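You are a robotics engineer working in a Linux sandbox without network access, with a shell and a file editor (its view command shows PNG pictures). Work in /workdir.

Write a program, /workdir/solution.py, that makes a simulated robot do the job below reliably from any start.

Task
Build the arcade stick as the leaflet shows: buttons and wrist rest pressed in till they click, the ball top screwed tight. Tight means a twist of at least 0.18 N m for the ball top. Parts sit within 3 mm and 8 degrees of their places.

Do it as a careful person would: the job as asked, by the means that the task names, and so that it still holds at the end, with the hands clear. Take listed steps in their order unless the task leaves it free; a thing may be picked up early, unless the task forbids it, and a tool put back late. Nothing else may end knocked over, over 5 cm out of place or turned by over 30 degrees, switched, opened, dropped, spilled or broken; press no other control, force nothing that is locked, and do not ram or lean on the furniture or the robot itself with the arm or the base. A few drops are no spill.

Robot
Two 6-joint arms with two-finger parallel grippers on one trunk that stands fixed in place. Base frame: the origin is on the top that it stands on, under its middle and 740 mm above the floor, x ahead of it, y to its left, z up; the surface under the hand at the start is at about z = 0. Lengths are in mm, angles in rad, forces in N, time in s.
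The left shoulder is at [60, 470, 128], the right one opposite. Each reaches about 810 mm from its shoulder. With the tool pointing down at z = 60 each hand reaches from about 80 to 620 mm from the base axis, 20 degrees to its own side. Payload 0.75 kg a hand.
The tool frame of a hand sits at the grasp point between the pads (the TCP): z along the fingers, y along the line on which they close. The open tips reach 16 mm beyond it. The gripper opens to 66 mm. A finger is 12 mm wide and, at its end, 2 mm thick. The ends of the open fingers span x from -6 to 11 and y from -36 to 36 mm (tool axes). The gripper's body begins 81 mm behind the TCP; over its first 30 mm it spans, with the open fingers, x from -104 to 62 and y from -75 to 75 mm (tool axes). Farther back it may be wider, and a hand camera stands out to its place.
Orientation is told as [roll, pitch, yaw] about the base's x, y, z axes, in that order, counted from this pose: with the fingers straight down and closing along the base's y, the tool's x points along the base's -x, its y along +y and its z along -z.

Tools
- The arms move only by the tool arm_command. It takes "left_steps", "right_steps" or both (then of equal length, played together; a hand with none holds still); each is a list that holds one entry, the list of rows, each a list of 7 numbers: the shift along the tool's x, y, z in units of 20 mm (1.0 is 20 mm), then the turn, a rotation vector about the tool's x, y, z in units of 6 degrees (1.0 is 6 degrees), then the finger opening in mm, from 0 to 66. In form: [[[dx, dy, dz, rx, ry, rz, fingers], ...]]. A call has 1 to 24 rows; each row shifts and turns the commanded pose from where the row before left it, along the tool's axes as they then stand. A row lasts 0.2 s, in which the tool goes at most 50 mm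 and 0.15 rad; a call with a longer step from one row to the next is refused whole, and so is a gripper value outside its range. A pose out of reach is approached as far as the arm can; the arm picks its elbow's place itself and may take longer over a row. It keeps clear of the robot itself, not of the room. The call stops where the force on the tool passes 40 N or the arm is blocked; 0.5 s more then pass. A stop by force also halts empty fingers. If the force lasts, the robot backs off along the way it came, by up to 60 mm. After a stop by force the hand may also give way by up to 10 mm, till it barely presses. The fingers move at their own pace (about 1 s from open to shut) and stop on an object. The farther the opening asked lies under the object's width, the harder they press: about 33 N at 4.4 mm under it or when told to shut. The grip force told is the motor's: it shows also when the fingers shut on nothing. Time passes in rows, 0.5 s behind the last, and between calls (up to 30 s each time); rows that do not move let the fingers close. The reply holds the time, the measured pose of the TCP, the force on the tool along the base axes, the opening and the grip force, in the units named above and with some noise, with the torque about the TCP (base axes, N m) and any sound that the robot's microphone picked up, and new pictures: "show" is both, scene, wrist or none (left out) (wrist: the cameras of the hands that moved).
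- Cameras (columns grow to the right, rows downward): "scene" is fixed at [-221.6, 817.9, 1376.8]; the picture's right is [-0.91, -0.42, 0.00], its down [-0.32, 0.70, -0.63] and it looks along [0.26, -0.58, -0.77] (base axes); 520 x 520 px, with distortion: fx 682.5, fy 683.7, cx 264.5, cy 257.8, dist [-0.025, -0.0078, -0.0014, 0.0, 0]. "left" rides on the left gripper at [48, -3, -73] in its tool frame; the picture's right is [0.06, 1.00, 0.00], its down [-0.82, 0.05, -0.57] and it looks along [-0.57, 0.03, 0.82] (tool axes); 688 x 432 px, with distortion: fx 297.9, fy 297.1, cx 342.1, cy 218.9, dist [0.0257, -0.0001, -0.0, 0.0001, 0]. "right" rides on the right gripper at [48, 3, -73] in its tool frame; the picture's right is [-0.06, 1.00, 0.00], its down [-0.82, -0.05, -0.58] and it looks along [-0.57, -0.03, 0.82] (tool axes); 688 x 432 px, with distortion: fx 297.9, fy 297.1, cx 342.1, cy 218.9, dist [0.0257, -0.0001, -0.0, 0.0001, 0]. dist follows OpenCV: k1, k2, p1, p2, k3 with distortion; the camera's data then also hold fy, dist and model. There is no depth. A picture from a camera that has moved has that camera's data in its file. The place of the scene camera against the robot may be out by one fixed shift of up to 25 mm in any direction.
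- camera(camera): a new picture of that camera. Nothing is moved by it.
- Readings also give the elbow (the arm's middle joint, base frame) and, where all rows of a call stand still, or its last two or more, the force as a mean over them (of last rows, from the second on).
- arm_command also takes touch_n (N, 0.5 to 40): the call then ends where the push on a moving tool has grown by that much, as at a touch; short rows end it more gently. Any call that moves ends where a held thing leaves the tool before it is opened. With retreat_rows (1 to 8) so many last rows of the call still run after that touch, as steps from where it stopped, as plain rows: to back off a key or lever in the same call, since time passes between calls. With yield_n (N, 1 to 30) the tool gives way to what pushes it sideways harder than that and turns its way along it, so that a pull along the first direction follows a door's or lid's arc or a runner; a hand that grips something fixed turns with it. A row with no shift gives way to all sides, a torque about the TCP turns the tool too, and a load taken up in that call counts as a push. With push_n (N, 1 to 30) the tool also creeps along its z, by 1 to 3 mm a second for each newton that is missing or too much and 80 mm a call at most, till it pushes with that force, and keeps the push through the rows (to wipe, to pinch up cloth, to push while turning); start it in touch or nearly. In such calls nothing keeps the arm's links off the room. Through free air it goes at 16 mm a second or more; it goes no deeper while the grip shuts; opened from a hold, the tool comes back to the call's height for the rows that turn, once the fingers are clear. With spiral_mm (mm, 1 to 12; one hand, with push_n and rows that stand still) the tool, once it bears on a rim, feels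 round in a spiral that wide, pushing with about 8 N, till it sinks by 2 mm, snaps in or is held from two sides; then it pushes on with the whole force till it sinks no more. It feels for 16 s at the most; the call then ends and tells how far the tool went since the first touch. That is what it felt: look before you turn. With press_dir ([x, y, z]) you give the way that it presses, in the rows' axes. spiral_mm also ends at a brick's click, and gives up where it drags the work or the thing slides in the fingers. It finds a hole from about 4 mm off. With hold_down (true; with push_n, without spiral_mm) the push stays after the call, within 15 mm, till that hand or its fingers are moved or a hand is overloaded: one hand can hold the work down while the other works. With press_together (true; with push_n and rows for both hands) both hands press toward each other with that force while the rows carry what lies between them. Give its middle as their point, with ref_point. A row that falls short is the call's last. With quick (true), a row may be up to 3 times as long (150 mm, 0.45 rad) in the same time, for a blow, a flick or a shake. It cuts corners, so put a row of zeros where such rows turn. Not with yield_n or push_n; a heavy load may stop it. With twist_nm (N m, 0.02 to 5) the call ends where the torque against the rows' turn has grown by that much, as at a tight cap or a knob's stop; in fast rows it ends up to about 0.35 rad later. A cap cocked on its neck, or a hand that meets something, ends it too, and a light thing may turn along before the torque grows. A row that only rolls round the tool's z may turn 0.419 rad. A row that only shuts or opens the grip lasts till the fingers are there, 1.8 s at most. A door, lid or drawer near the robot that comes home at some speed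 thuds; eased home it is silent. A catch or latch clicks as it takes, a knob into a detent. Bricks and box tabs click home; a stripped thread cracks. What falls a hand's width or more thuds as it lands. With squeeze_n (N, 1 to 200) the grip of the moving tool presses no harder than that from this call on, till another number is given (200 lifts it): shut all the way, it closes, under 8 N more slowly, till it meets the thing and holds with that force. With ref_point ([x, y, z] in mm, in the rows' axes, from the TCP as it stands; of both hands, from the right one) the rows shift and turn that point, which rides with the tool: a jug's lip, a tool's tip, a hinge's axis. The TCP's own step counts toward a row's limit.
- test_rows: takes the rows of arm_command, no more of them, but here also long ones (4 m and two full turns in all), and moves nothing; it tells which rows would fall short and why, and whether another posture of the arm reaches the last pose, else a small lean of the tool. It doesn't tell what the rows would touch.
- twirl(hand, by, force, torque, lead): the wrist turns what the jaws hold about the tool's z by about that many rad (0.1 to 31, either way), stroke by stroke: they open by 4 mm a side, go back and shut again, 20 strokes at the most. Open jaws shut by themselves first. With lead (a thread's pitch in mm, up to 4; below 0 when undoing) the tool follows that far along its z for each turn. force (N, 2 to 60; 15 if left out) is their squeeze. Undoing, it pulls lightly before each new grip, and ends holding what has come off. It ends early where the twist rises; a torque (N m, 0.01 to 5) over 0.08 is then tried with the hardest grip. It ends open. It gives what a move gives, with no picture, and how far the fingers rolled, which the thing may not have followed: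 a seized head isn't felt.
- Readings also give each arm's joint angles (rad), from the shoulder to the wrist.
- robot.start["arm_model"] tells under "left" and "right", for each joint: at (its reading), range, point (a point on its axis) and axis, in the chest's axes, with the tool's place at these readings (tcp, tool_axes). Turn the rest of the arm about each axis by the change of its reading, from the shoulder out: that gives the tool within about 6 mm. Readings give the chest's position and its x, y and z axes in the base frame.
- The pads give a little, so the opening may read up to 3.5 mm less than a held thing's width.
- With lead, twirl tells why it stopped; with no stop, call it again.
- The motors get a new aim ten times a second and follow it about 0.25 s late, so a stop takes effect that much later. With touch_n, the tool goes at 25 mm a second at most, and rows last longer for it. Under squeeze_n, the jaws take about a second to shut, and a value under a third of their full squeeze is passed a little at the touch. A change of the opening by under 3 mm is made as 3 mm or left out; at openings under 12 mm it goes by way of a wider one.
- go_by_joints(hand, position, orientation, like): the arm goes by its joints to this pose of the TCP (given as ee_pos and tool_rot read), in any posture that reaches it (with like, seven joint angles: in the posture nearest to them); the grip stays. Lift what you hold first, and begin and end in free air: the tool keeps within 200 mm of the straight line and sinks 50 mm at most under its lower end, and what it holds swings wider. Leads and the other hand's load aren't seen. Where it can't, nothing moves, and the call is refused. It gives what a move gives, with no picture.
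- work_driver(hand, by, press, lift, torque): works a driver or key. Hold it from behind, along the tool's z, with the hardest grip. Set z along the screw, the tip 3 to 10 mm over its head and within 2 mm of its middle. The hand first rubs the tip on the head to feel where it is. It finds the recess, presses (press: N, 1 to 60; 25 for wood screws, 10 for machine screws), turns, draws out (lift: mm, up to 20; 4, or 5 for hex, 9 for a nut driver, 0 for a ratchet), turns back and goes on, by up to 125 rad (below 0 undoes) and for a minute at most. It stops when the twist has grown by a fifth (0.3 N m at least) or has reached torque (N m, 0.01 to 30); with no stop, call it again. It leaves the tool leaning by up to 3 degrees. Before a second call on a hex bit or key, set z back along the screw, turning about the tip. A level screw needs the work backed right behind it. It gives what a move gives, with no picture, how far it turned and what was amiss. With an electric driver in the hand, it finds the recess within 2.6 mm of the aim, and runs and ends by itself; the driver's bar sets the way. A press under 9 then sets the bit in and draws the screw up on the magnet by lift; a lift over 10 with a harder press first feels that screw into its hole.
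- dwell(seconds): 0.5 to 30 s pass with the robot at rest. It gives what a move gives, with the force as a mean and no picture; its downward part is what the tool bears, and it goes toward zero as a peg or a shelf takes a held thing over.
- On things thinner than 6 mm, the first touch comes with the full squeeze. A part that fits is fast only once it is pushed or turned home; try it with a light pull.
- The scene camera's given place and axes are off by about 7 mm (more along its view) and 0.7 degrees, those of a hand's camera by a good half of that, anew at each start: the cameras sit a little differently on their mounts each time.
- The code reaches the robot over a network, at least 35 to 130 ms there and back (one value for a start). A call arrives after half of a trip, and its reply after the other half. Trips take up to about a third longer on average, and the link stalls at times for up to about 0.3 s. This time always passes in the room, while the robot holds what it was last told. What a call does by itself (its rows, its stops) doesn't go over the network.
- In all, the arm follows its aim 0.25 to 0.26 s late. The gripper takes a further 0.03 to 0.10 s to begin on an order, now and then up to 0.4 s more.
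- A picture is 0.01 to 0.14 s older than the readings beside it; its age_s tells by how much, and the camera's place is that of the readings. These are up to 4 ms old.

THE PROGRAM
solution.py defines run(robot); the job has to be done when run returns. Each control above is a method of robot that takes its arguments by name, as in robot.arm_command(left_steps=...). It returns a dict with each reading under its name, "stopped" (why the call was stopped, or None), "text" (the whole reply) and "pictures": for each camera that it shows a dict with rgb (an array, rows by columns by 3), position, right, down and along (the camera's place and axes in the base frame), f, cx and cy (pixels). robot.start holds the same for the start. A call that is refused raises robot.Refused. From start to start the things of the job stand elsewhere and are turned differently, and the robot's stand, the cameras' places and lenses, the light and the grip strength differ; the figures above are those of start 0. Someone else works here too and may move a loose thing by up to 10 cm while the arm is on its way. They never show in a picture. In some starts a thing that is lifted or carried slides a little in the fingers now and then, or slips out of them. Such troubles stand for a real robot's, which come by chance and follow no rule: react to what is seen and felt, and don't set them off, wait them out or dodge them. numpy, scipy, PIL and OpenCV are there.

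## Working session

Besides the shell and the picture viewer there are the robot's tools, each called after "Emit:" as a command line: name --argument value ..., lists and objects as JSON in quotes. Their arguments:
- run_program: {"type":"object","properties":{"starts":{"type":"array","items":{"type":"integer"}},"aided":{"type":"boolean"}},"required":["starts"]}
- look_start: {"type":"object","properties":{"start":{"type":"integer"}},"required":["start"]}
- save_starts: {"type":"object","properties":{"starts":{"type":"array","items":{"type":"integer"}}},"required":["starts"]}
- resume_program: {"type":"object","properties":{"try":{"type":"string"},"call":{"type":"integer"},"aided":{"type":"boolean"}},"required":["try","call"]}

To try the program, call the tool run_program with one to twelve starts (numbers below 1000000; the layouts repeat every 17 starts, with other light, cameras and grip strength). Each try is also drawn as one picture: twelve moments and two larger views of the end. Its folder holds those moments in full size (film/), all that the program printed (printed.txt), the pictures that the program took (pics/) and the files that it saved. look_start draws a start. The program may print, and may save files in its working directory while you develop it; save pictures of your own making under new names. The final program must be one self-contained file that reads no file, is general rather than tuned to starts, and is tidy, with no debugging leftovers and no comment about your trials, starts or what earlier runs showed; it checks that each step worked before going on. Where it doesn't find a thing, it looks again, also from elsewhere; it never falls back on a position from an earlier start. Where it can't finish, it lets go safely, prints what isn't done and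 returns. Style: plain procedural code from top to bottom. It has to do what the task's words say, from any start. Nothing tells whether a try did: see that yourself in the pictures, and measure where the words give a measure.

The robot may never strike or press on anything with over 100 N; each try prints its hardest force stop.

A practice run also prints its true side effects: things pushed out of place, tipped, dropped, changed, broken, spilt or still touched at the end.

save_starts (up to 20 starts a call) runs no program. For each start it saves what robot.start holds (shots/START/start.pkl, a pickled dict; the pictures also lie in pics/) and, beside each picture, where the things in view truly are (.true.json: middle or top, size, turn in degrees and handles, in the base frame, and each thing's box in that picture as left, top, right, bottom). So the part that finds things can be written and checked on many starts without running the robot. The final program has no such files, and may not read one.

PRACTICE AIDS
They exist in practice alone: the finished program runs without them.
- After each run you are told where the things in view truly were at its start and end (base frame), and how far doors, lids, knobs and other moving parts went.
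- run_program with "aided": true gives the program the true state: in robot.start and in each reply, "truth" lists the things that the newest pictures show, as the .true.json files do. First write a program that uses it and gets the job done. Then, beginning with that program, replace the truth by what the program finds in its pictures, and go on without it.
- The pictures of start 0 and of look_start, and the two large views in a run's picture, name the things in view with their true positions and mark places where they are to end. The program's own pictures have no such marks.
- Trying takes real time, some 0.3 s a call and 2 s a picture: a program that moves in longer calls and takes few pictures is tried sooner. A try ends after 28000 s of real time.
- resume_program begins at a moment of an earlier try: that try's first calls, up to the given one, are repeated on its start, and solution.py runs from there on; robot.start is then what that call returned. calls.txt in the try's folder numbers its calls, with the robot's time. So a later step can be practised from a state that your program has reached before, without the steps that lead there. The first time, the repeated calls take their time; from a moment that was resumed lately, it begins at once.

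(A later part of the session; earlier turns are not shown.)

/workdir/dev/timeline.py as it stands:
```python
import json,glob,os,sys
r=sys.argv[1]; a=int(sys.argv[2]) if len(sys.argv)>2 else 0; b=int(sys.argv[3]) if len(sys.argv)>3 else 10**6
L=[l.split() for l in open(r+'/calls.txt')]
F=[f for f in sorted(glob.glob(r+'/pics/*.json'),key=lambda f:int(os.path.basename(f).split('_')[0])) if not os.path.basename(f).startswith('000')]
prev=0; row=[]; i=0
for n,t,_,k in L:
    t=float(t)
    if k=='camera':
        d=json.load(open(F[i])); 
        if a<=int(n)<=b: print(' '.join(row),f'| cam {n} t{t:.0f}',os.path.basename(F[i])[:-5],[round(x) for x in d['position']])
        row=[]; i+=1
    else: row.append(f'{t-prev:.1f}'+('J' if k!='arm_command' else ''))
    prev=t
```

View /workdir/pics/ends.png

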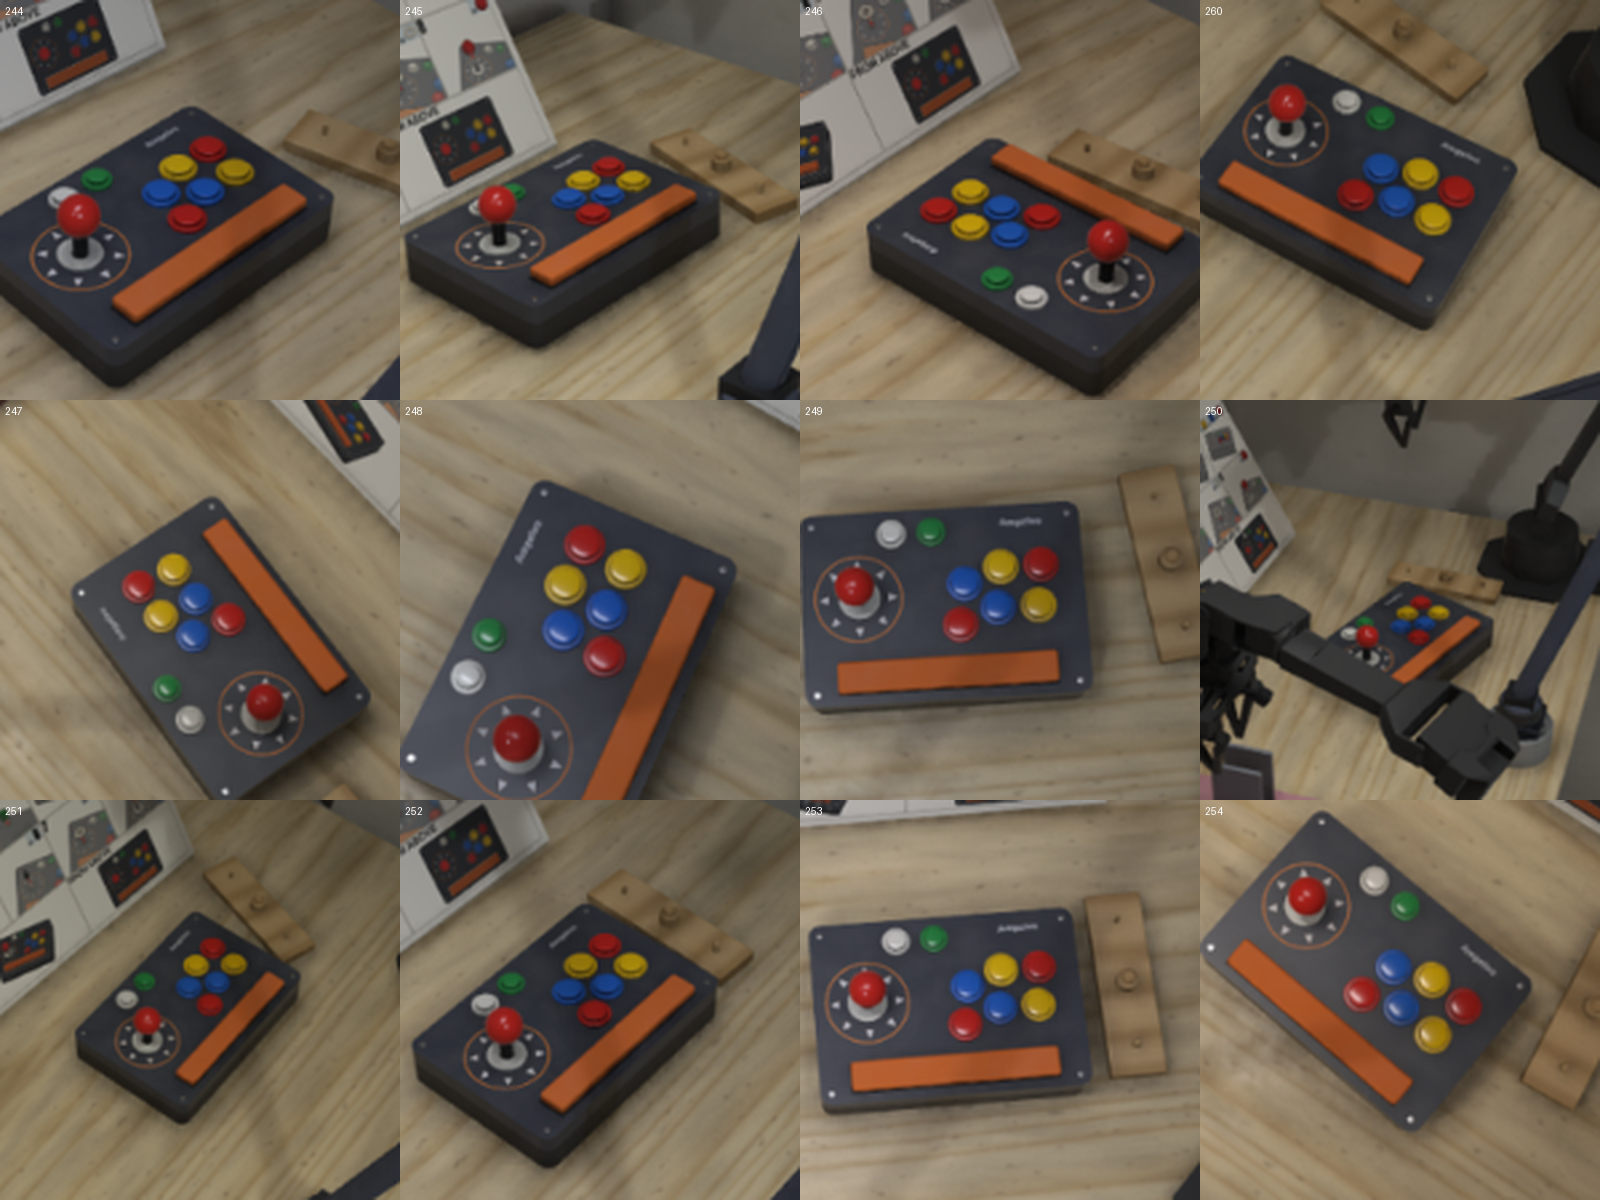

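View /workdir/pics/chk249.png

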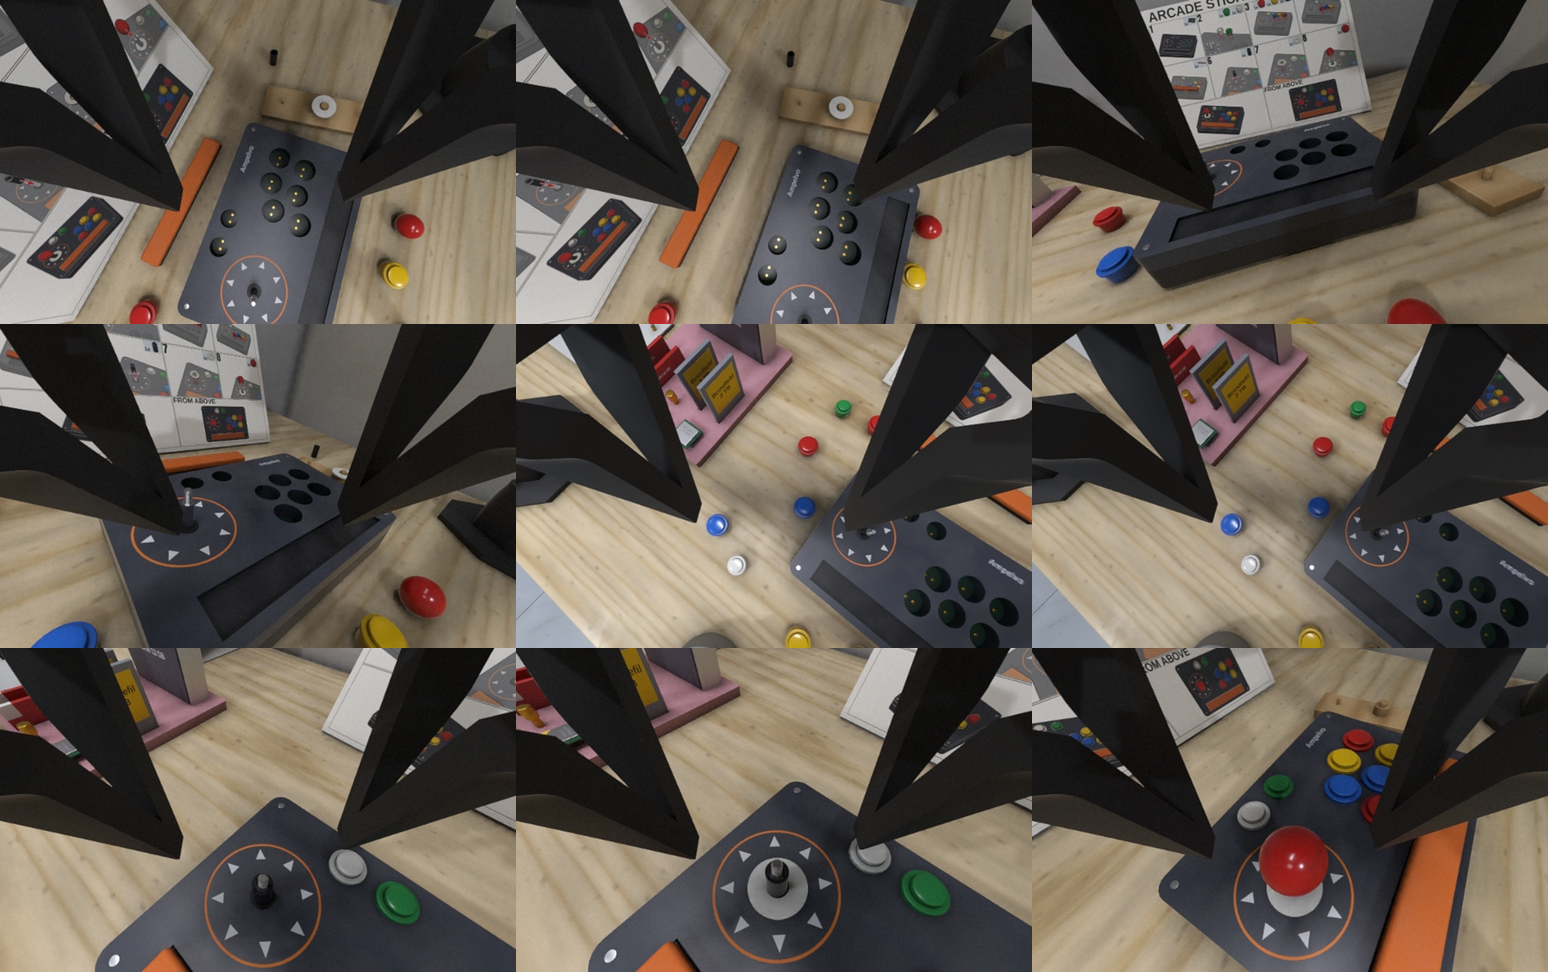

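```bash
cd /workdir && cmp solution.py dev/plain_069.py && echo same && wc -l solution.py && ls runs | tail -15 && grep -n "open(\|pickle\|truth\|imwrite\|\.save(" solution.py
```

```text
same
2222 solution.py
067_start243
068_start236
068_start239
069_start244
069_start245
069_start246
069_start260
070_start247
070_start248
070_start249
070_start250
071_start251
071_start252
071_start253
071_start254
```

Emit:
run_program --starts '[255,256,257,258]'

```text
start 255: the program ran to its end; ended at 1034 s after 663 calls; force stops 0; side effects: none; picture: runs/072_start255/film.png
truly, at the start (base frame, mm): arcade stick case middle [154.0, -208.0, 44.0], turned -175.0 degrees; lever sleeve middle [217.0, -345.0, 13.0], turned -124.0 degrees; dust disc middle [227.0, -411.0, 28.0], turned -95.0 degrees; arcade button middle [237.0, 27.0, 12.0], turned -152.0 degrees; arcade button middle [96.0, 42.0, 12.0], turned 152.0 degrees; arcade button middle [99.0, -18.0, 12.0], turned 147.0 degrees; arcade button middle [232.0, -61.0, 12.0], turned 74.0 degrees; arcade button middle [471.0, 121.0, 12.0], turned 149.0 degrees; arcade button middle [419.0, 34.0, 12.0], turned 85.0 degrees; menu button middle [164.0, 101.0, 12.0], turned 168.0 degrees; menu button middle [321.0, 58.0, 12.0], turned 38.0 degrees; wrist rest middle [369.0, -233.0, 8.0], turned -88.0 degrees; ball top middle [341.0, -110.0, 16.0], turned 38.0 degrees; solid state drive middle [275.0, 182.0, 54.0], turned -90.0 degrees; solid state drive middle [275.0, 225.0, 54.0], turned -90.0 degrees; processor middle [190.0, 205.0, 28.0], turned -90.0 degrees
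truly, at the end (base frame, mm): arcade stick case middle [154.0, -214.0, 44.0], turned -178.0 degrees; lever sleeve middle [233.0, -219.0, 63.0], turned 155.0 degrees; dust disc middle [233.0, -218.0, 51.0], turned -56.0 degrees; arcade button middle [105.0, -208.0, 46.0], turned 151.0 degrees; arcade button middle [101.0, -246.0, 46.0], turned 137.0 degrees; arcade button middle [64.0, -248.0, 46.0], turned -173.0 degrees; arcade button middle [139.0, -193.0, 46.0], turned 59.0 degrees; arcade button middle [135.0, -231.0, 46.0], turned 72.0 degrees; arcade button middle [68.0, -209.0, 46.0], turned 83.0 degrees; menu button middle [202.0, -280.0, 46.0], turned 151.0 degrees; menu button middle [165.0, -281.0, 46.0], turned 20.0 degrees; wrist rest middle [152.0, -148.0, 54.0], turned -178.0 degrees; ball top middle [232.0, -219.0, 93.0], turned 167.0 degrees; memory bar middle [235.0, 355.0, 31.0], turned -90.0 degrees; memory bar middle [235.0, 315.0, 31.0], turned -90.0 degrees; peg holder middle [227.0, -411.0, 17.0], turned -95.0 degrees
The ball top slipped out of the fingers.
The arcade stick is built. The ball top is tight at 0.30 N m.

start 256: the program ran to its end; ended at 928 s after 599 calls; force stops 0; side effects: none; picture: runs/072_start256/film.png
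truly, at the start (base frame, mm): arcade stick case middle [267.0, -155.0, 44.0], turned -89.0 degrees; lever sleeve middle [319.0, -327.0, 13.0], turned 133.0 degrees; dust disc middle [294.0, -390.0, 28.0], turned -62.0 degrees; arcade button middle [128.0, 25.0, 12.0], turned 14.0 degrees; arcade button middle [416.0, 53.0, 12.0], turned -150.0 degrees; arcade button middle [369.0, 115.0, 12.0], turned 174.0 degrees; arcade button middle [203.0, 22.0, 12.0], turned 77.0 degrees; arcade button middle [307.0, 172.0, 12.0], turned 129.0 degrees; arcade button middle [272.0, 44.0, 12.0], turned 30.0 degrees; menu button middle [148.0, 138.0, 12.0], turned -100.0 degrees; menu button middle [470.0, 142.0, 12.0], turned -42.0 degrees; wrist rest middle [439.0, -151.0, 8.0], turned -103.0 degrees; ball top middle [449.0, -297.0, 16.0], turned -145.0 degrees; peg holder middle [294.0, -390.0, 17.0], turned -62.0 degrees; leaflet middle [595.0, -176.0, 133.0], turned -91.0 degrees; solid state drive middle [325.0, 232.0, 54.0], turned -90.0 degrees
truly, at the end (base frame, mm): arcade stick case middle [264.0, -157.0, 44.0], turned -88.0 degrees; lever sleeve middle [269.0, -79.0, 63.0], turned -107.0 degrees; dust disc middle [269.0, -80.0, 51.0], turned -18.0 degrees; arcade button middle [258.0, -206.0, 46.0], turned 104.0 degrees; arcade button middle [259.0, -243.0, 46.0], turned -92.0 degrees; arcade button middle [243.0, -172.0, 46.0], turned 133.0 degrees; arcade button middle [298.0, -247.0, 46.0], turned 100.0 degrees; arcade button middle [281.0, -176.0, 46.0], turned -80.0 degrees; arcade button middle [296.0, -210.0, 46.0], turned 46.0 degrees; menu button middle [330.0, -109.0, 46.0], turned -38.0 degrees; menu button middle [331.0, -146.0, 46.0], turned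 126.0 degrees; wrist rest middle [198.0, -159.0, 54.0], turned -88.0 degrees; ball top middle [270.0, -79.0, 93.0], turned 146.0 degrees; memory bar middle [285.0, 365.0, 31.0], turned -90.0 degrees; thumb nut middle [277.0, 318.0, 29.0], turned -90.0 degrees; peg holder middle [293.0, -390.0, 17.0], turned -62.0 degrees
The arcade stick is built. The ball top is tight at 0.30 N m.

start 257: the program ran to its end; ended at 1036 s after 654 calls; force stops 0; side effects: none; picture: runs/072_start257/film.png
truly, at the start (base frame, mm): arcade stick case middle [324.0, -161.0, 44.0], turned -91.0 degrees; lever sleeve middle [193.0, -248.0, 13.0], turned 47.0 degrees; dust disc middle [324.0, -351.0, 28.0], turned -91.0 degrees; arcade button middle [222.0, 73.0, 12.0], turned -41.0 degrees; arcade button middle [148.0, -303.0, 12.0], turned 96.0 degrees; arcade button middle [81.0, -49.0, 12.0], turned -127.0 degrees; arcade button middle [134.0, -150.0, 12.0], turned -141.0 degrees; arcade button middle [150.0, 45.0, 12.0], turned -86.0 degrees; arcade button middle [458.0, -5.0, 12.0], turned 169.0 degrees; menu button middle [300.0, 119.0, 12.0], turned 104.0 degrees; menu button middle [379.0, 67.0, 12.0], turned -59.0 degrees; wrist rest middle [473.0, -162.0, 8.0], turned -95.0 degrees; ball top middle [439.0, -202.0, 17.0], turned -34.0 degrees; solid state drive middle [325.0, 232.0, 54.0], turned -90.0 degrees; peg holder middle [324.0, -351.0, 17.0], turned -91.0 degrees; solid state drive middle [325.0, 275.0, 54.0], turned -90.0 degrees
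truly, at the end (base frame, mm): arcade stick case middle [321.0, -162.0, 44.0], turned -90.0 degrees; lever sleeve middle [329.0, -85.0, 63.0], turned 97.0 degrees; dust disc middle [328.0, -85.0, 51.0], turned -110.0 degrees; arcade button middle [337.0, -182.0, 46.0], turned -114.0 degrees; arcade button middle [351.0, -216.0, 46.0], turned 125.0 degrees; arcade button middle [351.0, -253.0, 46.0], turned 152.0 degrees; arcade button middle [299.0, -176.0, 46.0], turned 178.0 degrees; arcade button middle [313.0, -211.0, 46.0], turned -128.0 degrees; arcade button middle [313.0, -248.0, 46.0], turned 157.0 degrees; menu button middle [388.0, -117.0, 46.0], turned -174.0 degrees; menu button middle [388.0, -154.0, 46.0], turned -1.0 degrees; wrist rest middle [255.0, -162.0, 54.0], turned -90.0 degrees; ball top middle [329.0, -84.0, 93.0], turned -157.0 degrees; solid state drive middle [325.0, 275.0, 54.0], turned -90.0 degrees; peg holder middle [323.0, -351.0, 17.0], turned -91.0 degrees; solid state drive middle [325.0, 232.0, 54.0], turned -90.0 degrees
The arcade stick is built. The ball top is tight at 0.40 N m.

start 258: the program ran to its end; ended at 789 s after 551 calls; force stops 0; side effects: none; picture: runs/072_start258/film.png
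truly, at the start (base frame, mm): arcade stick case middle [310.0, -150.0, 44.0], turned -90.0 degrees; lever sleeve middle [488.0, -171.0, 13.0], turned 124.0 degrees; dust disc middle [312.0, -372.0, 28.0], turned -110.0 degrees; arcade button middle [448.0, 20.0, 12.0], turned -73.0 degrees; arcade button middle [154.0, -133.0, 12.0], turned -10.0 degrees; arcade button middle [160.0, -19.0, 12.0], turned -60.0 degrees; arcade button middle [346.0, 39.0, 12.0], turned -177.0 degrees; arcade button middle [295.0, 115.0, 12.0], turned 42.0 degrees; arcade button middle [377.0, 109.0, 12.0], turned 118.0 degrees; menu button middle [439.0, -54.0, 12.0], turned 1.0 degrees; menu button middle [146.0, 138.0, 12.0], turned -163.0 degrees; wrist rest middle [459.0, -252.0, 8.0], turned -95.0 degrees; ball top middle [433.0, -196.0, 17.0], turned -111.0 degrees; solid state drive middle [325.0, 232.0, 54.0], turned -90.0 degrees; peg holder middle [312.0, -372.0, 17.0], turned -110.0 degrees; solid state drive middle [325.0, 275.0, 54.0], turned -90.0 degrees
truly, at the end (base frame, mm): arcade stick case middle [309.0, -150.0, 44.0], turned -89.0 degrees; lever sleeve middle [316.0, -72.0, 63.0], turned 79.0 degrees; dust disc middle [317.0, -72.0, 51.0], turned -77.0 degrees; arcade button middle [325.0, -170.0, 46.0], turned -59.0 degrees; arcade button middle [302.0, -236.0, 46.0], turned 34.0 degrees; arcade button middle [287.0, -164.0, 46.0], turned -94.0 degrees; arcade button middle [340.0, -241.0, 46.0], turned -179.0 degrees; arcade button middle [302.0, -199.0, 46.0], turned 29.0 degrees; arcade button middle [340.0, -204.0, 46.0], turned 131.0 degrees; menu button middle [376.0, -104.0, 46.0], turned 47.0 degrees; menu button middle [376.0, -141.0, 46.0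], turned -115.0 degrees; wrist rest middle [243.0, -151.0, 54.0], turned -89.0 degrees; ball top middle [316.0, -72.0, 93.0], turned -76.0 degrees; memory bar middle [285.0, 405.0, 31.0], turned -90.0 degrees; memory bar middle [285.0, 365.0, 31.0], turned -90.0 degrees; thumb nut middle [277.0, 318.0, 29.0], turned -90.0 degrees
The arcade stick is built. The ball top is tight at 0.32 N m.
```

View /workdir/runs/072_start255/film.png

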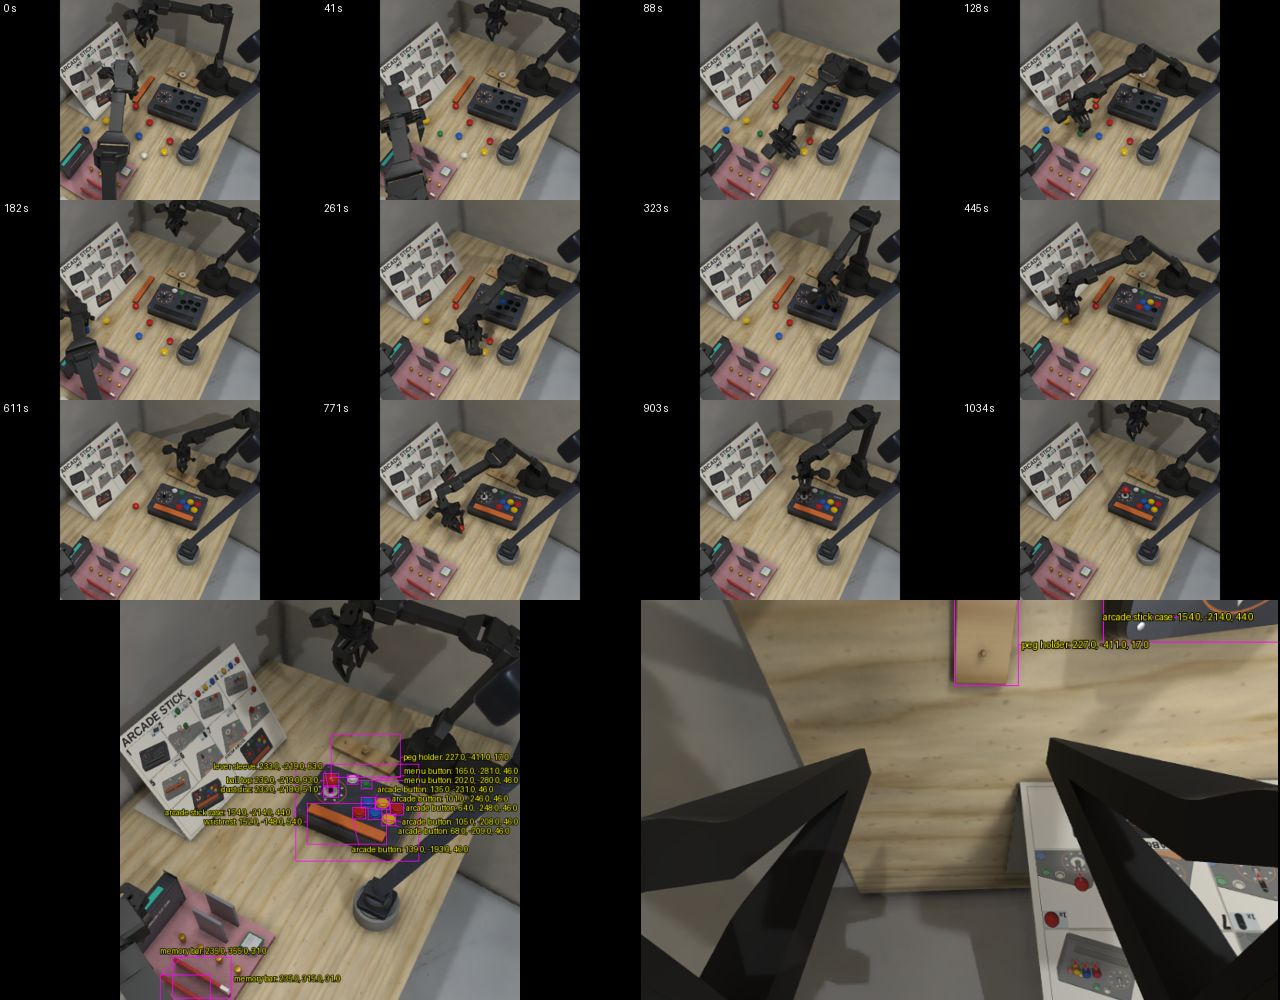

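```bash
cd /workdir && cat runs/072_start255/printed.txt; python3 dev/timeline.py runs/072_start255 | tail -130; cat dev/ends.py
```

```text
The ball top slipped out of the fingers.
The arcade stick is built. The ball top is tight at 0.30 N m.
0.8J 0.8J 2.8 2.8 | cam 5 t7 006_right [346, -162, 354]
1.2 | cam 7 t9 008_right [346, -90, 354]
1.8 | cam 9 t10 010_right [215, -218, 357]
1.8 | cam 11 t12 013_right [151, -217, 357]
1.8 | cam 13 t14 015_right [191, -107, 354]
2.0 | cam 15 t16 017_right [192, -328, 356]
4.9 | cam 17 t22 020_right [265, -485, 220]
4.9 | cam 19 t26 022_right [92, -101, 293]
4.4 | cam 21 t31 025_right [119, -252, 268]
3.6 5.9 | cam 24 t41 030_left [263, 250, 352]
1.9 | cam 26 t43 032_left [262, 165, 352]
1.4 | cam 28 t44 034_left [211, 98, 356]
1.9 | cam 30 t46 037_left [194, 16, 354]
5.4 | cam 32 t51 040_left [270, 71, 225]
2.2 | cam 34 t54 042_left [162, -16, 254]
1.6 | cam 36 t55 044_left [248, 10, 193]
3.9 5.8 | cam 39 t65 049_right [91, -94, 292]
16.6 | cam 41 t82 052_right [144, 41, 136]
1.1 2.2 1.2 1.8 1.2 1.6 1.6 1.3 3.0 1.2 | cam 52 t98 065_right [174, -317, 160]
1.1 1.0 1.0 1.0 1.0 1.1 1.4 1.1 1.0 1.1 1.0 1.4 2.0 1.6 | cam 67 t115 083_right [174, -318, 172]
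2.1 1.4 1.2 1.2 1.0 2.1 4.1 | cam 75 t128 093_right [287, 6, 139]
1.0 2.3 1.2 1.6 2.2 1.6 2.9 1.4 | cam 84 t142 103_right [129, -311, 157]
1.2 1.0 1.0 1.0 1.0 1.0 1.2 1.2 1.0 1.1 1.0 1.4 2.0 1.6 | cam 99 t159 120_right [128, -313, 173]
2.1 1.4 1.4 1.4 1.1 1.0 2.0 3.1 3.1 1.6 | cam 110 t178 133_left [435, 93, 148]
1.1 2.4 1.4 1.6 2.2 | cam 116 t186 140_left [434, 96, 130]
1.8 3.2 1.5 1.5 1.8 1.2 1.3 1.4 2.2 5.5 3.7 | cam 128 t212 154_right [280, -64, 147]
1.1 2.6 1.4 1.0 1.6 2.0 1.1 2.5 | cam 137 t225 164_right [123, -268, 165]
1.2 1.0 1.0 1.0 1.0 1.0 1.0 1.1 1.4 1.0 1.2 1.0 1.2 1.4 2.0 1.6 | cam 154 t244 183_right [122, -268, 180]
2.1 1.4 1.4 1.0 1.0 1.4 1.0 1.0 2.0 4.2 | cam 165 t261 195_right [90, 44, 150]
1.1 2.2 1.6 1.4 1.6 2.0 1.3 2.6 1.0 | cam 175 t276 206_right [87, -244, 174]
1.2 1.0 1.0 1.1 1.0 1.4 1.0 1.0 1.1 1.0 1.4 2.0 1.8 | cam 189 t292 221_right [82, -246, 190]
2.1 1.4 1.4 1.0 1.0 1.6 2.0 4.1 | cam 198 t307 231_right [117, -13, 152]
1.0 2.3 1.1 1.2 1.7 2.0 1.3 2.2 1.0 | cam 208 t320 241_right [61, -248, 177]
1.1 1.0 1.0 1.3 1.0 1.2 1.0 1.0 1.4 2.0 1.6 | cam 220 t334 254_right [62, -247, 193]
2.2 1.4 1.4 1.4 1.0 2.0 3.8 | cam 228 t347 263_right [230, -106, 146]
1.1 2.2 1.2 1.0 1.2 1.0 1.7 1.8 1.3 1.8 1.0 | cam 240 t363 276_right [124, -230, 169]
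1.2 1.0 1.0 1.0 1.0 1.0 1.0 1.0 1.2 1.0 1.0 1.0 1.0 1.4 2.1 1.6 | cam 257 t381 294_right [125, -228, 183]
2.1 1.6 1.4 1.0 1.2 2.1 1.0 1.1 1.0 2.2 3.8 | cam 269 t400 307_right [219, -13, 144]
1.1 2.4 1.3 1.8 1.0 1.6 1.8 1.3 2.4 1.1 | cam 280 t416 318_right [64, -222, 165]
1.2 1.0 1.0 1.0 1.2 1.4 1.1 1.0 1.0 1.4 2.0 1.6 | cam 293 t431 332_right [64, -223, 183]
2.1 1.6 1.4 1.4 1.1 1.0 1.9 4.0 | cam 302 t445 342_right [377, -35, 124]
1.0 2.2 1.4 1.6 2.2 1.5 3.3 1.0 | cam 311 t460 351_right [19, -251, 150]
1.2 1.0 1.0 1.2 1.0 1.2 1.2 1.2 1.4 2.0 1.6 | cam 323 t474 364_right [20, -254, 165]
2.1 1.6 1.4 1.0 1.0 1.6 1.0 2.0 1.2 2.6 1.6 | cam 335 t491 376_right [366, -278, 142]
1.1 2.2 1.2 1.6 2.0 1.5 3.0 1.4 | cam 344 t505 386_right [105, -142, 162]
1.2 1.0 1.0 1.0 1.2 1.0 1.2 1.0 1.2 3.8 0.9 1.1 1.0 1.0 2.8 2.3 2.0 0.8J 1.6 | cam 364 t532 407_right [121, -139, 182]
2.1 1.4 1.4 1.2 1.0 1.3 2.0 1.0 1.0 0.9 1.0 1.0 2.2 3.6 | cam 379 t554 423_right [194, -424, 148]
1.7 2.4 1.3 1.0 1.7 1.7 1.1 2.9 | cam 388 t568 432_right [189, -204, 204]
1.2 1.0 1.0 1.0 1.0 1.0 1.0 1.0 1.3 1.0 1.2 1.2 1.1 1.2 1.0 1.0 1.2 1.1 1.0 1.0 1.0 1.2 1.2 1.4 2.8 1.8 | cam 415 t598 460_right [189, -205, 220]
3.2 | cam 417 t602 462_right [185, -420, 157]
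1.1 2.2 1.2 1.0 1.6 1.8 1.3 2.0 1.0 | cam 427 t615 473_right [208, -247, 189]
1.2 1.0 1.0 1.0 1.0 1.0 1.0 1.0 1.5 1.2 1.2 1.3 6.5 1.4 2.6 0.9J 1.6 | cam 445 t642 491_right [208, -243, 204]
3.0 | cam 447 t645 494_right [307, -138, 137]
1.1 2.2 1.2 1.6 2.0 2.5 4.4 | cam 455 t660 502_right [282, -74, 256]
1.1 | cam 457 t661 504_left [422, 167, 260]
3.8 | cam 459 t665 506_left [422, 166, 261]
3.3 4.5 1.8 3.4 4.9 | cam 465 t683 513_left [346, 16, 233]
5.4 1.8 | cam 468 t690 516_left [329, -26, 242]
3.7 | cam 470 t694 518_left [259, 242, 359]
1.8 | cam 472 t696 520_left [259, 158, 359]
1.5 | cam 474 t698 522_left [207, 90, 363]
1.8 | cam 476 t700 524_left [194, 11, 357]
3.0 2.9 | cam 479 t705 527_right [346, -163, 360]
1.3 | cam 481 t707 529_right [344, -92, 362]
1.8 | cam 483 t709 531_right [207, -230, 356]
1.8 | cam 485 t711 533_right [137, -238, 355]
1.8 | cam 487 t712 535_right [190, -108, 358]
2.0 | cam 489 t715 537_right [188, -331, 360]
5.2 1.1 | cam 492 t721 541_right [122, -130, 142]
1.1 2.2 1.2 1.2 1.2 1.6 2.2 0.8J 2.7 4.4 | cam 503 t740 552_right [284, -77, 264]
1.1 | cam 505 t741 554_left [422, 168, 262]
3.8 | cam 507 t745 556_left [422, 168, 262]
5.6 1.8 | cam 510 t752 559_left [422, 167, 262]
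4.5 | cam 512 t757 561_right [342, -68, 308]
14.2 1.6 1.8 1.6 1.0 1.8 1.4 1.4 1.5 2.6 | cam 523 t786 573_right [156, -9, 128]
1.3 2.2 1.2 1.2 1.2 1.6 2.0 | cam 531 t797 581_right [161, -2, 116]
3.5 1.8 1.2 1.2 1.8 1.8 1.2 1.4 4.0 | cam 541 t815 592_right [219, -22, 139]
1.1 2.8 1.2 1.4 2.2 2.8 4.5 | cam 549 t831 600_right [282, -74, 254]
1.0 | cam 551 t832 602_left [422, 168, 261]
3.9 | cam 553 t836 604_left [422, 168, 261]
5.5 2.0 | cam 556 t843 607_left [422, 168, 261]
4.5 2.5 | cam 559 t850 610_right [269, -236, 194]
1.2 1.0 1.0 1.0 1.5 1.4 1.2 1.4 6.6 1.4 2.7 2.0 1.4 | cam 573 t874 625_right [216, -165, 207]
5.5 2.8 | cam 576 t883 628_right [277, -191, 208]
1.8 1.0 1.0 1.8 5.5 1.3 4.7 | cam 584 t900 636_right [278, -192, 176]
1.1 1.0 1.0 1.4 5.0 1.4 4.6 | cam 592 t916 645_right [279, -193, 176]
1.0 1.0 1.3 1.2 1.0 1.0 1.6 4.6 1.4 4.6 | cam 603 t934 656_right [278, -194, 175]
1.0 1.0 1.0 1.0 1.6 4.7 1.4 4.6 | cam 612 t951 666_right [278, -193, 175]
1.0 1.1 1.0 1.2 1.0 1.0 1.4 4.6 1.4 4.6 | cam 623 t969 677_right [277, -196, 173]
1.0 1.0 1.4 5.4 1.5 4.6 | cam 630 t984 684_right [278, -198, 173]
1.0 1.7 5.4 1.4 4.6 | cam 636 t998 690_right [277, -198, 173]
from PIL import Image, ImageDraw
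import glob,sys,cv2,numpy as np
runs=sys.argv[1:]
m=Image.new('RGB',(4*400,400*((len(runs)+3)//4)))
for k,r in enumerate(runs):
    im=Image.open(sorted(glob.glob(r+'/film/*.png'))[-1]).convert('RGB'); a=np.array(im).astype(int); R,G,B=a.transpose(2,0,1)
    y=np.float32((np.minimum(R,G)-B>90)&(R-G<60)); b=np.float32(B-np.maximum(R,G)>45); o=np.float32((R-G>55)&(G-B>25))
    s=cv2.blur(y,(35,35))*cv2.blur(b,(35,35))*(cv2.blur(o,(61,61))+1e-4); cy,cx=np.unravel_index(s.argmax(),s.shape)
    im=im.crop((cx-75,cy-75,cx+75,cy+75)).resize((400,400),Image.LANCZOS); ImageDraw.Draw(im).text((5,5),r[-3:],fill='white'); m.paste(im,(400*(k%4),400*(k//4)))
m.save('/workdir/pics/ends.png')
```

Emit:
run_program --starts '[259]'

```text
start 259: the program ran to its end; ended at 874 s after 562 calls; force stops 0; side effects: none; picture: runs/073_start259/film.png
truly, at the start (base frame, mm): arcade stick case middle [317.0, -266.0, 44.0], turned -92.0 degrees; lever sleeve middle [196.0, -401.0, 13.0], turned 48.0 degrees; dust disc middle [388.0, -479.0, 28.0], turned -72.0 degrees; arcade button middle [333.0, 55.0, 12.0], turned -52.0 degrees; arcade button middle [341.0, -94.0, 12.0], turned -123.0 degrees; arcade button middle [452.0, 61.0, 12.0], turned 76.0 degrees; arcade button middle [450.0, -36.0, 12.0], turned -77.0 degrees; arcade button middle [204.0, 5.0, 12.0], turned -142.0 degrees; arcade button middle [139.0, -319.0, 12.0], turned 33.0 degrees; menu button middle [21.0, -84.0, 12.0], turned 65.0 degrees; menu button middle [264.0, -10.0, 12.0], turned 109.0 degrees; wrist rest middle [471.0, -201.0, 8.0], turned -93.0 degrees; ball top middle [163.0, -250.0, 16.0], turned -135.0 degrees; open computer frame middle [320.0, 495.0, 17.0], turned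 -90.0 degrees; memory bar middle [285.0, 305.0, 31.0], turned -90.0 degrees; leaflet middle [639.0, 495.0, 133.0], turned -90.0 degrees
truly, at the end (base frame, mm): arcade stick case middle [314.0, -267.0, 44.0], turned -90.0 degrees; lever sleeve middle [323.0, -189.0, 63.0], turned 60.0 degrees; dust disc middle [322.0, -189.0, 51.0], turned -11.0 degrees; arcade button middle [330.0, -287.0, 46.0], turned -62.0 degrees; arcade button middle [305.0, -353.0, 46.0], turned -106.0 degrees; arcade button middle [292.0, -281.0, 46.0], turned 14.0 degrees; arcade button middle [343.0, -358.0, 46.0], turned -48.0 degrees; arcade button middle [306.0, -316.0, 46.0], turned -137.0 degrees; arcade button middle [343.0, -321.0, 46.0], turned 62.0 degrees; menu button middle [381.0, -223.0, 46.0], turned 23.0 degrees; menu button middle [381.0, -260.0, 46.0], turned -143.0 degrees; wrist rest middle [248.0, -266.0, 54.0], turned -90.0 degrees; ball top middle [323.0, -189.0, 93.0], turned -125.0 degrees; peg holder middle [388.0, -479.0, 17.0], turned -72.0 degrees; memory bar middle [285.0, 265.0, 31.0], turned -90.0 degrees; open computer frame middle [320.0, 495.0, 17.0], turned -90.0 degrees
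The dust disc slipped out of the fingers.
The arcade stick is built. The ball top is tight at 0.34 N m.
```

```bash
cd /workdir && cat dev/mont.py; ls runs/072_start255/pics | sed -n '1,5p'; sed -n '445,472p' runs/072_start255/calls.txt | cut -c1-260; python3 dev/timeline.py runs/073_start259 | tail -60
```

```text
import sys
from PIL import Image
# usage: mont.py out cols scale rot files...
out,cols,scale,rot=sys.argv[1],int(sys.argv[2]),float(sys.argv[3]),int(sys.argv[4])
ims=[Image.open(f).convert('RGB').rotate(rot) for f in sys.argv[5:]]
ims=[i.resize((int(i.width*scale),int(i.height*scale)),Image.LANCZOS) for i in ims]
w=max(i.width for i in ims);h=max(i.height for i in ims)
m=Image.new('RGB',(w*cols,h*((len(ims)+cols-1)//cols)))
for k,i in enumerate(ims): m.paste(i,(w*(k%cols),h*(k//cols)))
m.save(out)
000_left.json
000_left.png
000_right.json
000_right.png
000_scene.json
445 641.7 s camera
446 644.7 s arm_command
447 644.8 s camera
448 645.9 s arm_command
449 648.1 s arm_command
450 649.3 s arm_command
451 650.9 s arm_command
452 652.9 s arm_command
453 655.4 s arm_command
454 659.8 s arm_command
455 659.9 s camera
456 661.0 s arm_command
457 661.1 s camera
458 664.9 s arm_command
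459 665.0 s camera
460 668.3 s arm_command
461 672.8 s arm_command
462 674.6 s arm_command
463 678.0 s arm_command
464 682.9 s arm_command
465 683.0 s camera
466 688.4 s arm_command
467 690.2 s arm_command
468 690.3 s camera
469 694.0 s arm_command
470 694.1 s camera
471 695.9 s arm_command
472 696.0 s camera
4.5 | cam 17 t20 020_right [318, -555, 222]
4.7 | cam 19 t25 022_right [297, -88, 357]
2.1 | cam 21 t27 025_right [291, -235, 277]
3.3 5.0 | cam 24 t36 029_left [261, 248, 351]
1.8 | cam 26 t38 031_left [260, 166, 355]
1.4 | cam 28 t40 033_left [209, 95, 357]
1.9 | cam 30 t42 036_left [196, 14, 351]
5.1 | cam 32 t47 039_left [313, 25, 210]
2.3 | cam 34 t49 041_left [103, -62, 209]
1.6 | cam 36 t51 043_left [202, 4, 208]
3.2 5.9 | cam 39 t60 048_right [40, -142, 217]
15.8 1.4 | cam 42 t78 052_right [44, -175, 114]
1.1 2.3 1.2 1.3 1.6 1.8 2.1 3.2 1.7 | cam 52 t94 065_right [348, -290, 139]
1.1 1.1 1.1 1.0 1.5 1.2 1.1 1.0 1.3 1.5 2.2 1.7 | cam 65 t110 081_right [348, -288, 153]
2.2 1.6 1.5 1.0 1.5 1.1 1.0 1.1 1.0 2.3 2.6 2.4 1.5 | cam 79 t131 097_right [219, -19, 148]
1.1 2.3 1.4 1.6 1.3 1.6 1.7 1.6 3.6 1.5 | cam 90 t149 111_right [407, -298, 167]
1.1 1.1 1.0 1.1 1.1 1.0 1.1 1.2 2.2 1.7 | cam 101 t161 123_right [406, -300, 184]
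2.1 1.7 1.4 1.5 1.0 1.3 1.0 2.5 2.3 2.6 1.6 | cam 113 t181 137_right [315, -4, 138]
1.1 3.1 1.2 1.7 2.2 1.7 2.9 1.4 | cam 122 t196 148_right [302, -335, 159]
1.2 1.0 1.1 1.0 1.1 1.0 1.6 1.1 1.0 1.1 1.0 1.5 2.3 1.7 | cam 137 t214 164_right [302, -336, 173]
2.2 1.7 1.2 1.2 1.3 1.8 1.1 2.2 3.0 | cam 147 t230 175_right [116, -356, 143]
1.1 2.2 1.3 1.0 1.6 1.9 1.4 2.0 1.1 | cam 157 t243 187_right [345, -366, 164]
1.4 1.0 1.1 1.0 1.0 1.1 1.3 1.0 1.0 1.1 1.0 1.5 2.1 1.6 | cam 172 t261 203_right [344, -367, 179]
2.2 1.7 1.4 1.3 1.2 1.6 2.1 1.0 1.1 2.3 3.3 1.2 | cam 185 t281 217_right [403, -79, 136]
1.2 2.2 1.2 1.7 2.0 1.4 2.8 1.1 | cam 194 t295 227_right [327, -412, 155]
1.2 1.0 1.1 1.0 1.1 1.0 1.1 1.0 1.2 1.1 1.0 1.1 1.0 1.5 2.0 1.6 | cam 211 t314 245_right [328, -412, 175]
2.1 1.7 1.4 1.1 1.0 1.5 1.1 1.0 1.1 2.3 1.8 3.2 1.5 | cam 225 t335 260_right [402, -20, 113]
1.2 2.2 1.2 1.9 2.2 1.6 3.1 1.2 | cam 234 t350 270_right [218, -277, 140]
1.2 1.1 1.0 1.0 1.1 1.4 1.1 1.0 1.1 1.0 1.4 2.1 1.6 | cam 248 t366 285_right [220, -276, 155]
2.1 1.7 1.4 1.1 1.0 1.5 1.0 2.1 4.7 | cam 258 t383 296_right [194, -38, 143]
1.6 2.5 1.2 1.7 2.1 1.3 2.8 1.1 | cam 267 t397 306_right [296, -355, 164]
1.2 1.0 1.1 1.0 1.1 1.1 1.0 1.0 1.5 1.0 1.1 1.0 1.5 2.0 1.7 | cam 283 t416 322_right [295, -355, 180]
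2.2 1.6 1.5 1.0 1.1 1.4 1.1 1.0 1.1 2.2 3.4 | cam 295 t433 335_right [337, -135, 146]
1.1 2.3 1.2 1.1 1.0 1.7 2.0 1.6 2.5 1.4 | cam 306 t449 347_right [316, -393, 167]
1.1 1.2 1.0 1.3 1.0 1.1 1.0 1.1 1.4 2.1 1.7 | cam 318 t464 360_right [318, -395, 184]
2.1 1.7 1.5 1.4 1.1 1.0 1.1 2.3 2.4 1.0 | cam 329 t479 371_right [466, -245, 140]
1.1 2.3 1.2 1.3 1.2 1.6 2.1 1.6 2.2 1.3 | cam 340 t495 383_right [246, -304, 160]
1.2 1.0 1.1 1.0 1.1 1.1 1.0 1.1 1.4 1.1 1.0 1.0 1.3 3.8 1.0 1.1 1.0 1.1 2.8 1.5 2.0 0.9J 1.6 | cam 364 t527 408_right [244, -290, 184]
2.2 1.4 1.5 1.2 1.3 1.0 1.1 1.0 2.3 3.1 1.9 0.9J 1.2 | cam 378 t547 423_right [139, -432, 148]
1.3 2.4 1.3 1.6 1.8 1.3 2.5 | cam 386 t559 431_right [297, -218, 207]
1.2 1.0 1.1 1.0 1.1 1.4 1.3 1.0 1.1 1.0 1.3 1.2 1.0 1.3 1.2 1.1 1.0 1.1 1.4 1.3 1.4 2.9 1.8 | cam 410 t589 456_right [294, -220, 219]
3.8 | cam 412 t593 458_right [342, -477, 160]
1.6 2.3 1.3 1.1 1.6 1.9 1.1 2.7 | cam 421 t606 468_right [291, -218, 187]
1.2 1.0 1.1 0.5 1.0 1.5 3.1 2.6 0.9J 1.4 1.4 | cam 433 t622 480_right [271, -242, 188]
1.5 1.1 1.1 1.2 1.1 1.0 1.3 1.0 1.1 1.2 18.7 2.2 0.9J 1.8 2.2 | cam 449 t660 497_right [281, -186, 188]
3.2 1.0 | cam 452 t664 500_right [122, -270, 138]
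1.1 2.3 1.2 1.0 1.7 1.8 3.1 4.5 | cam 461 t681 509_right [285, -73, 261]
1.1 | cam 463 t682 511_left [413, 164, 253]
3.9 | cam 465 t686 513_left [414, 163, 253]
5.6 1.8 | cam 468 t694 517_left [414, 163, 254]
4.6 4.3 | cam 471 t703 520_right [303, -230, 189]
1.2 1.0 1.0 1.1 1.0 1.1 1.2 1.1 1.0 1.1 4.2 1.9 2.3 1.4 | cam 486 t724 535_right [318, -142, 209]
5.5 2.9 | cam 489 t732 539_right [374, -177, 209]
1.9 1.0 1.9 4.6 1.5 4.6 | cam 496 t748 546_right [374, -178, 175]
1.2 1.1 1.6 4.7 1.5 4.6 | cam 503 t763 553_right [373, -176, 180]
1.2 1.0 1.4 5.8 2.4 4.6 | cam 510 t779 561_right [374, -180, 178]
1.1 1.1 1.4 4.6 1.5 4.7 | cam 517 t794 568_right [374, -175, 176]
1.3 1.0 1.6 6.3 1.4 4.7 | cam 524 t810 575_right [373, -180, 176]
1.1 1.1 1.0 1.7 4.6 1.9 4.7 | cam 532 t826 584_right [372, -178, 174]
1.1 1.7 4.6 1.4 4.7 | cam 538 t840 590_right [372, -177, 174]
```

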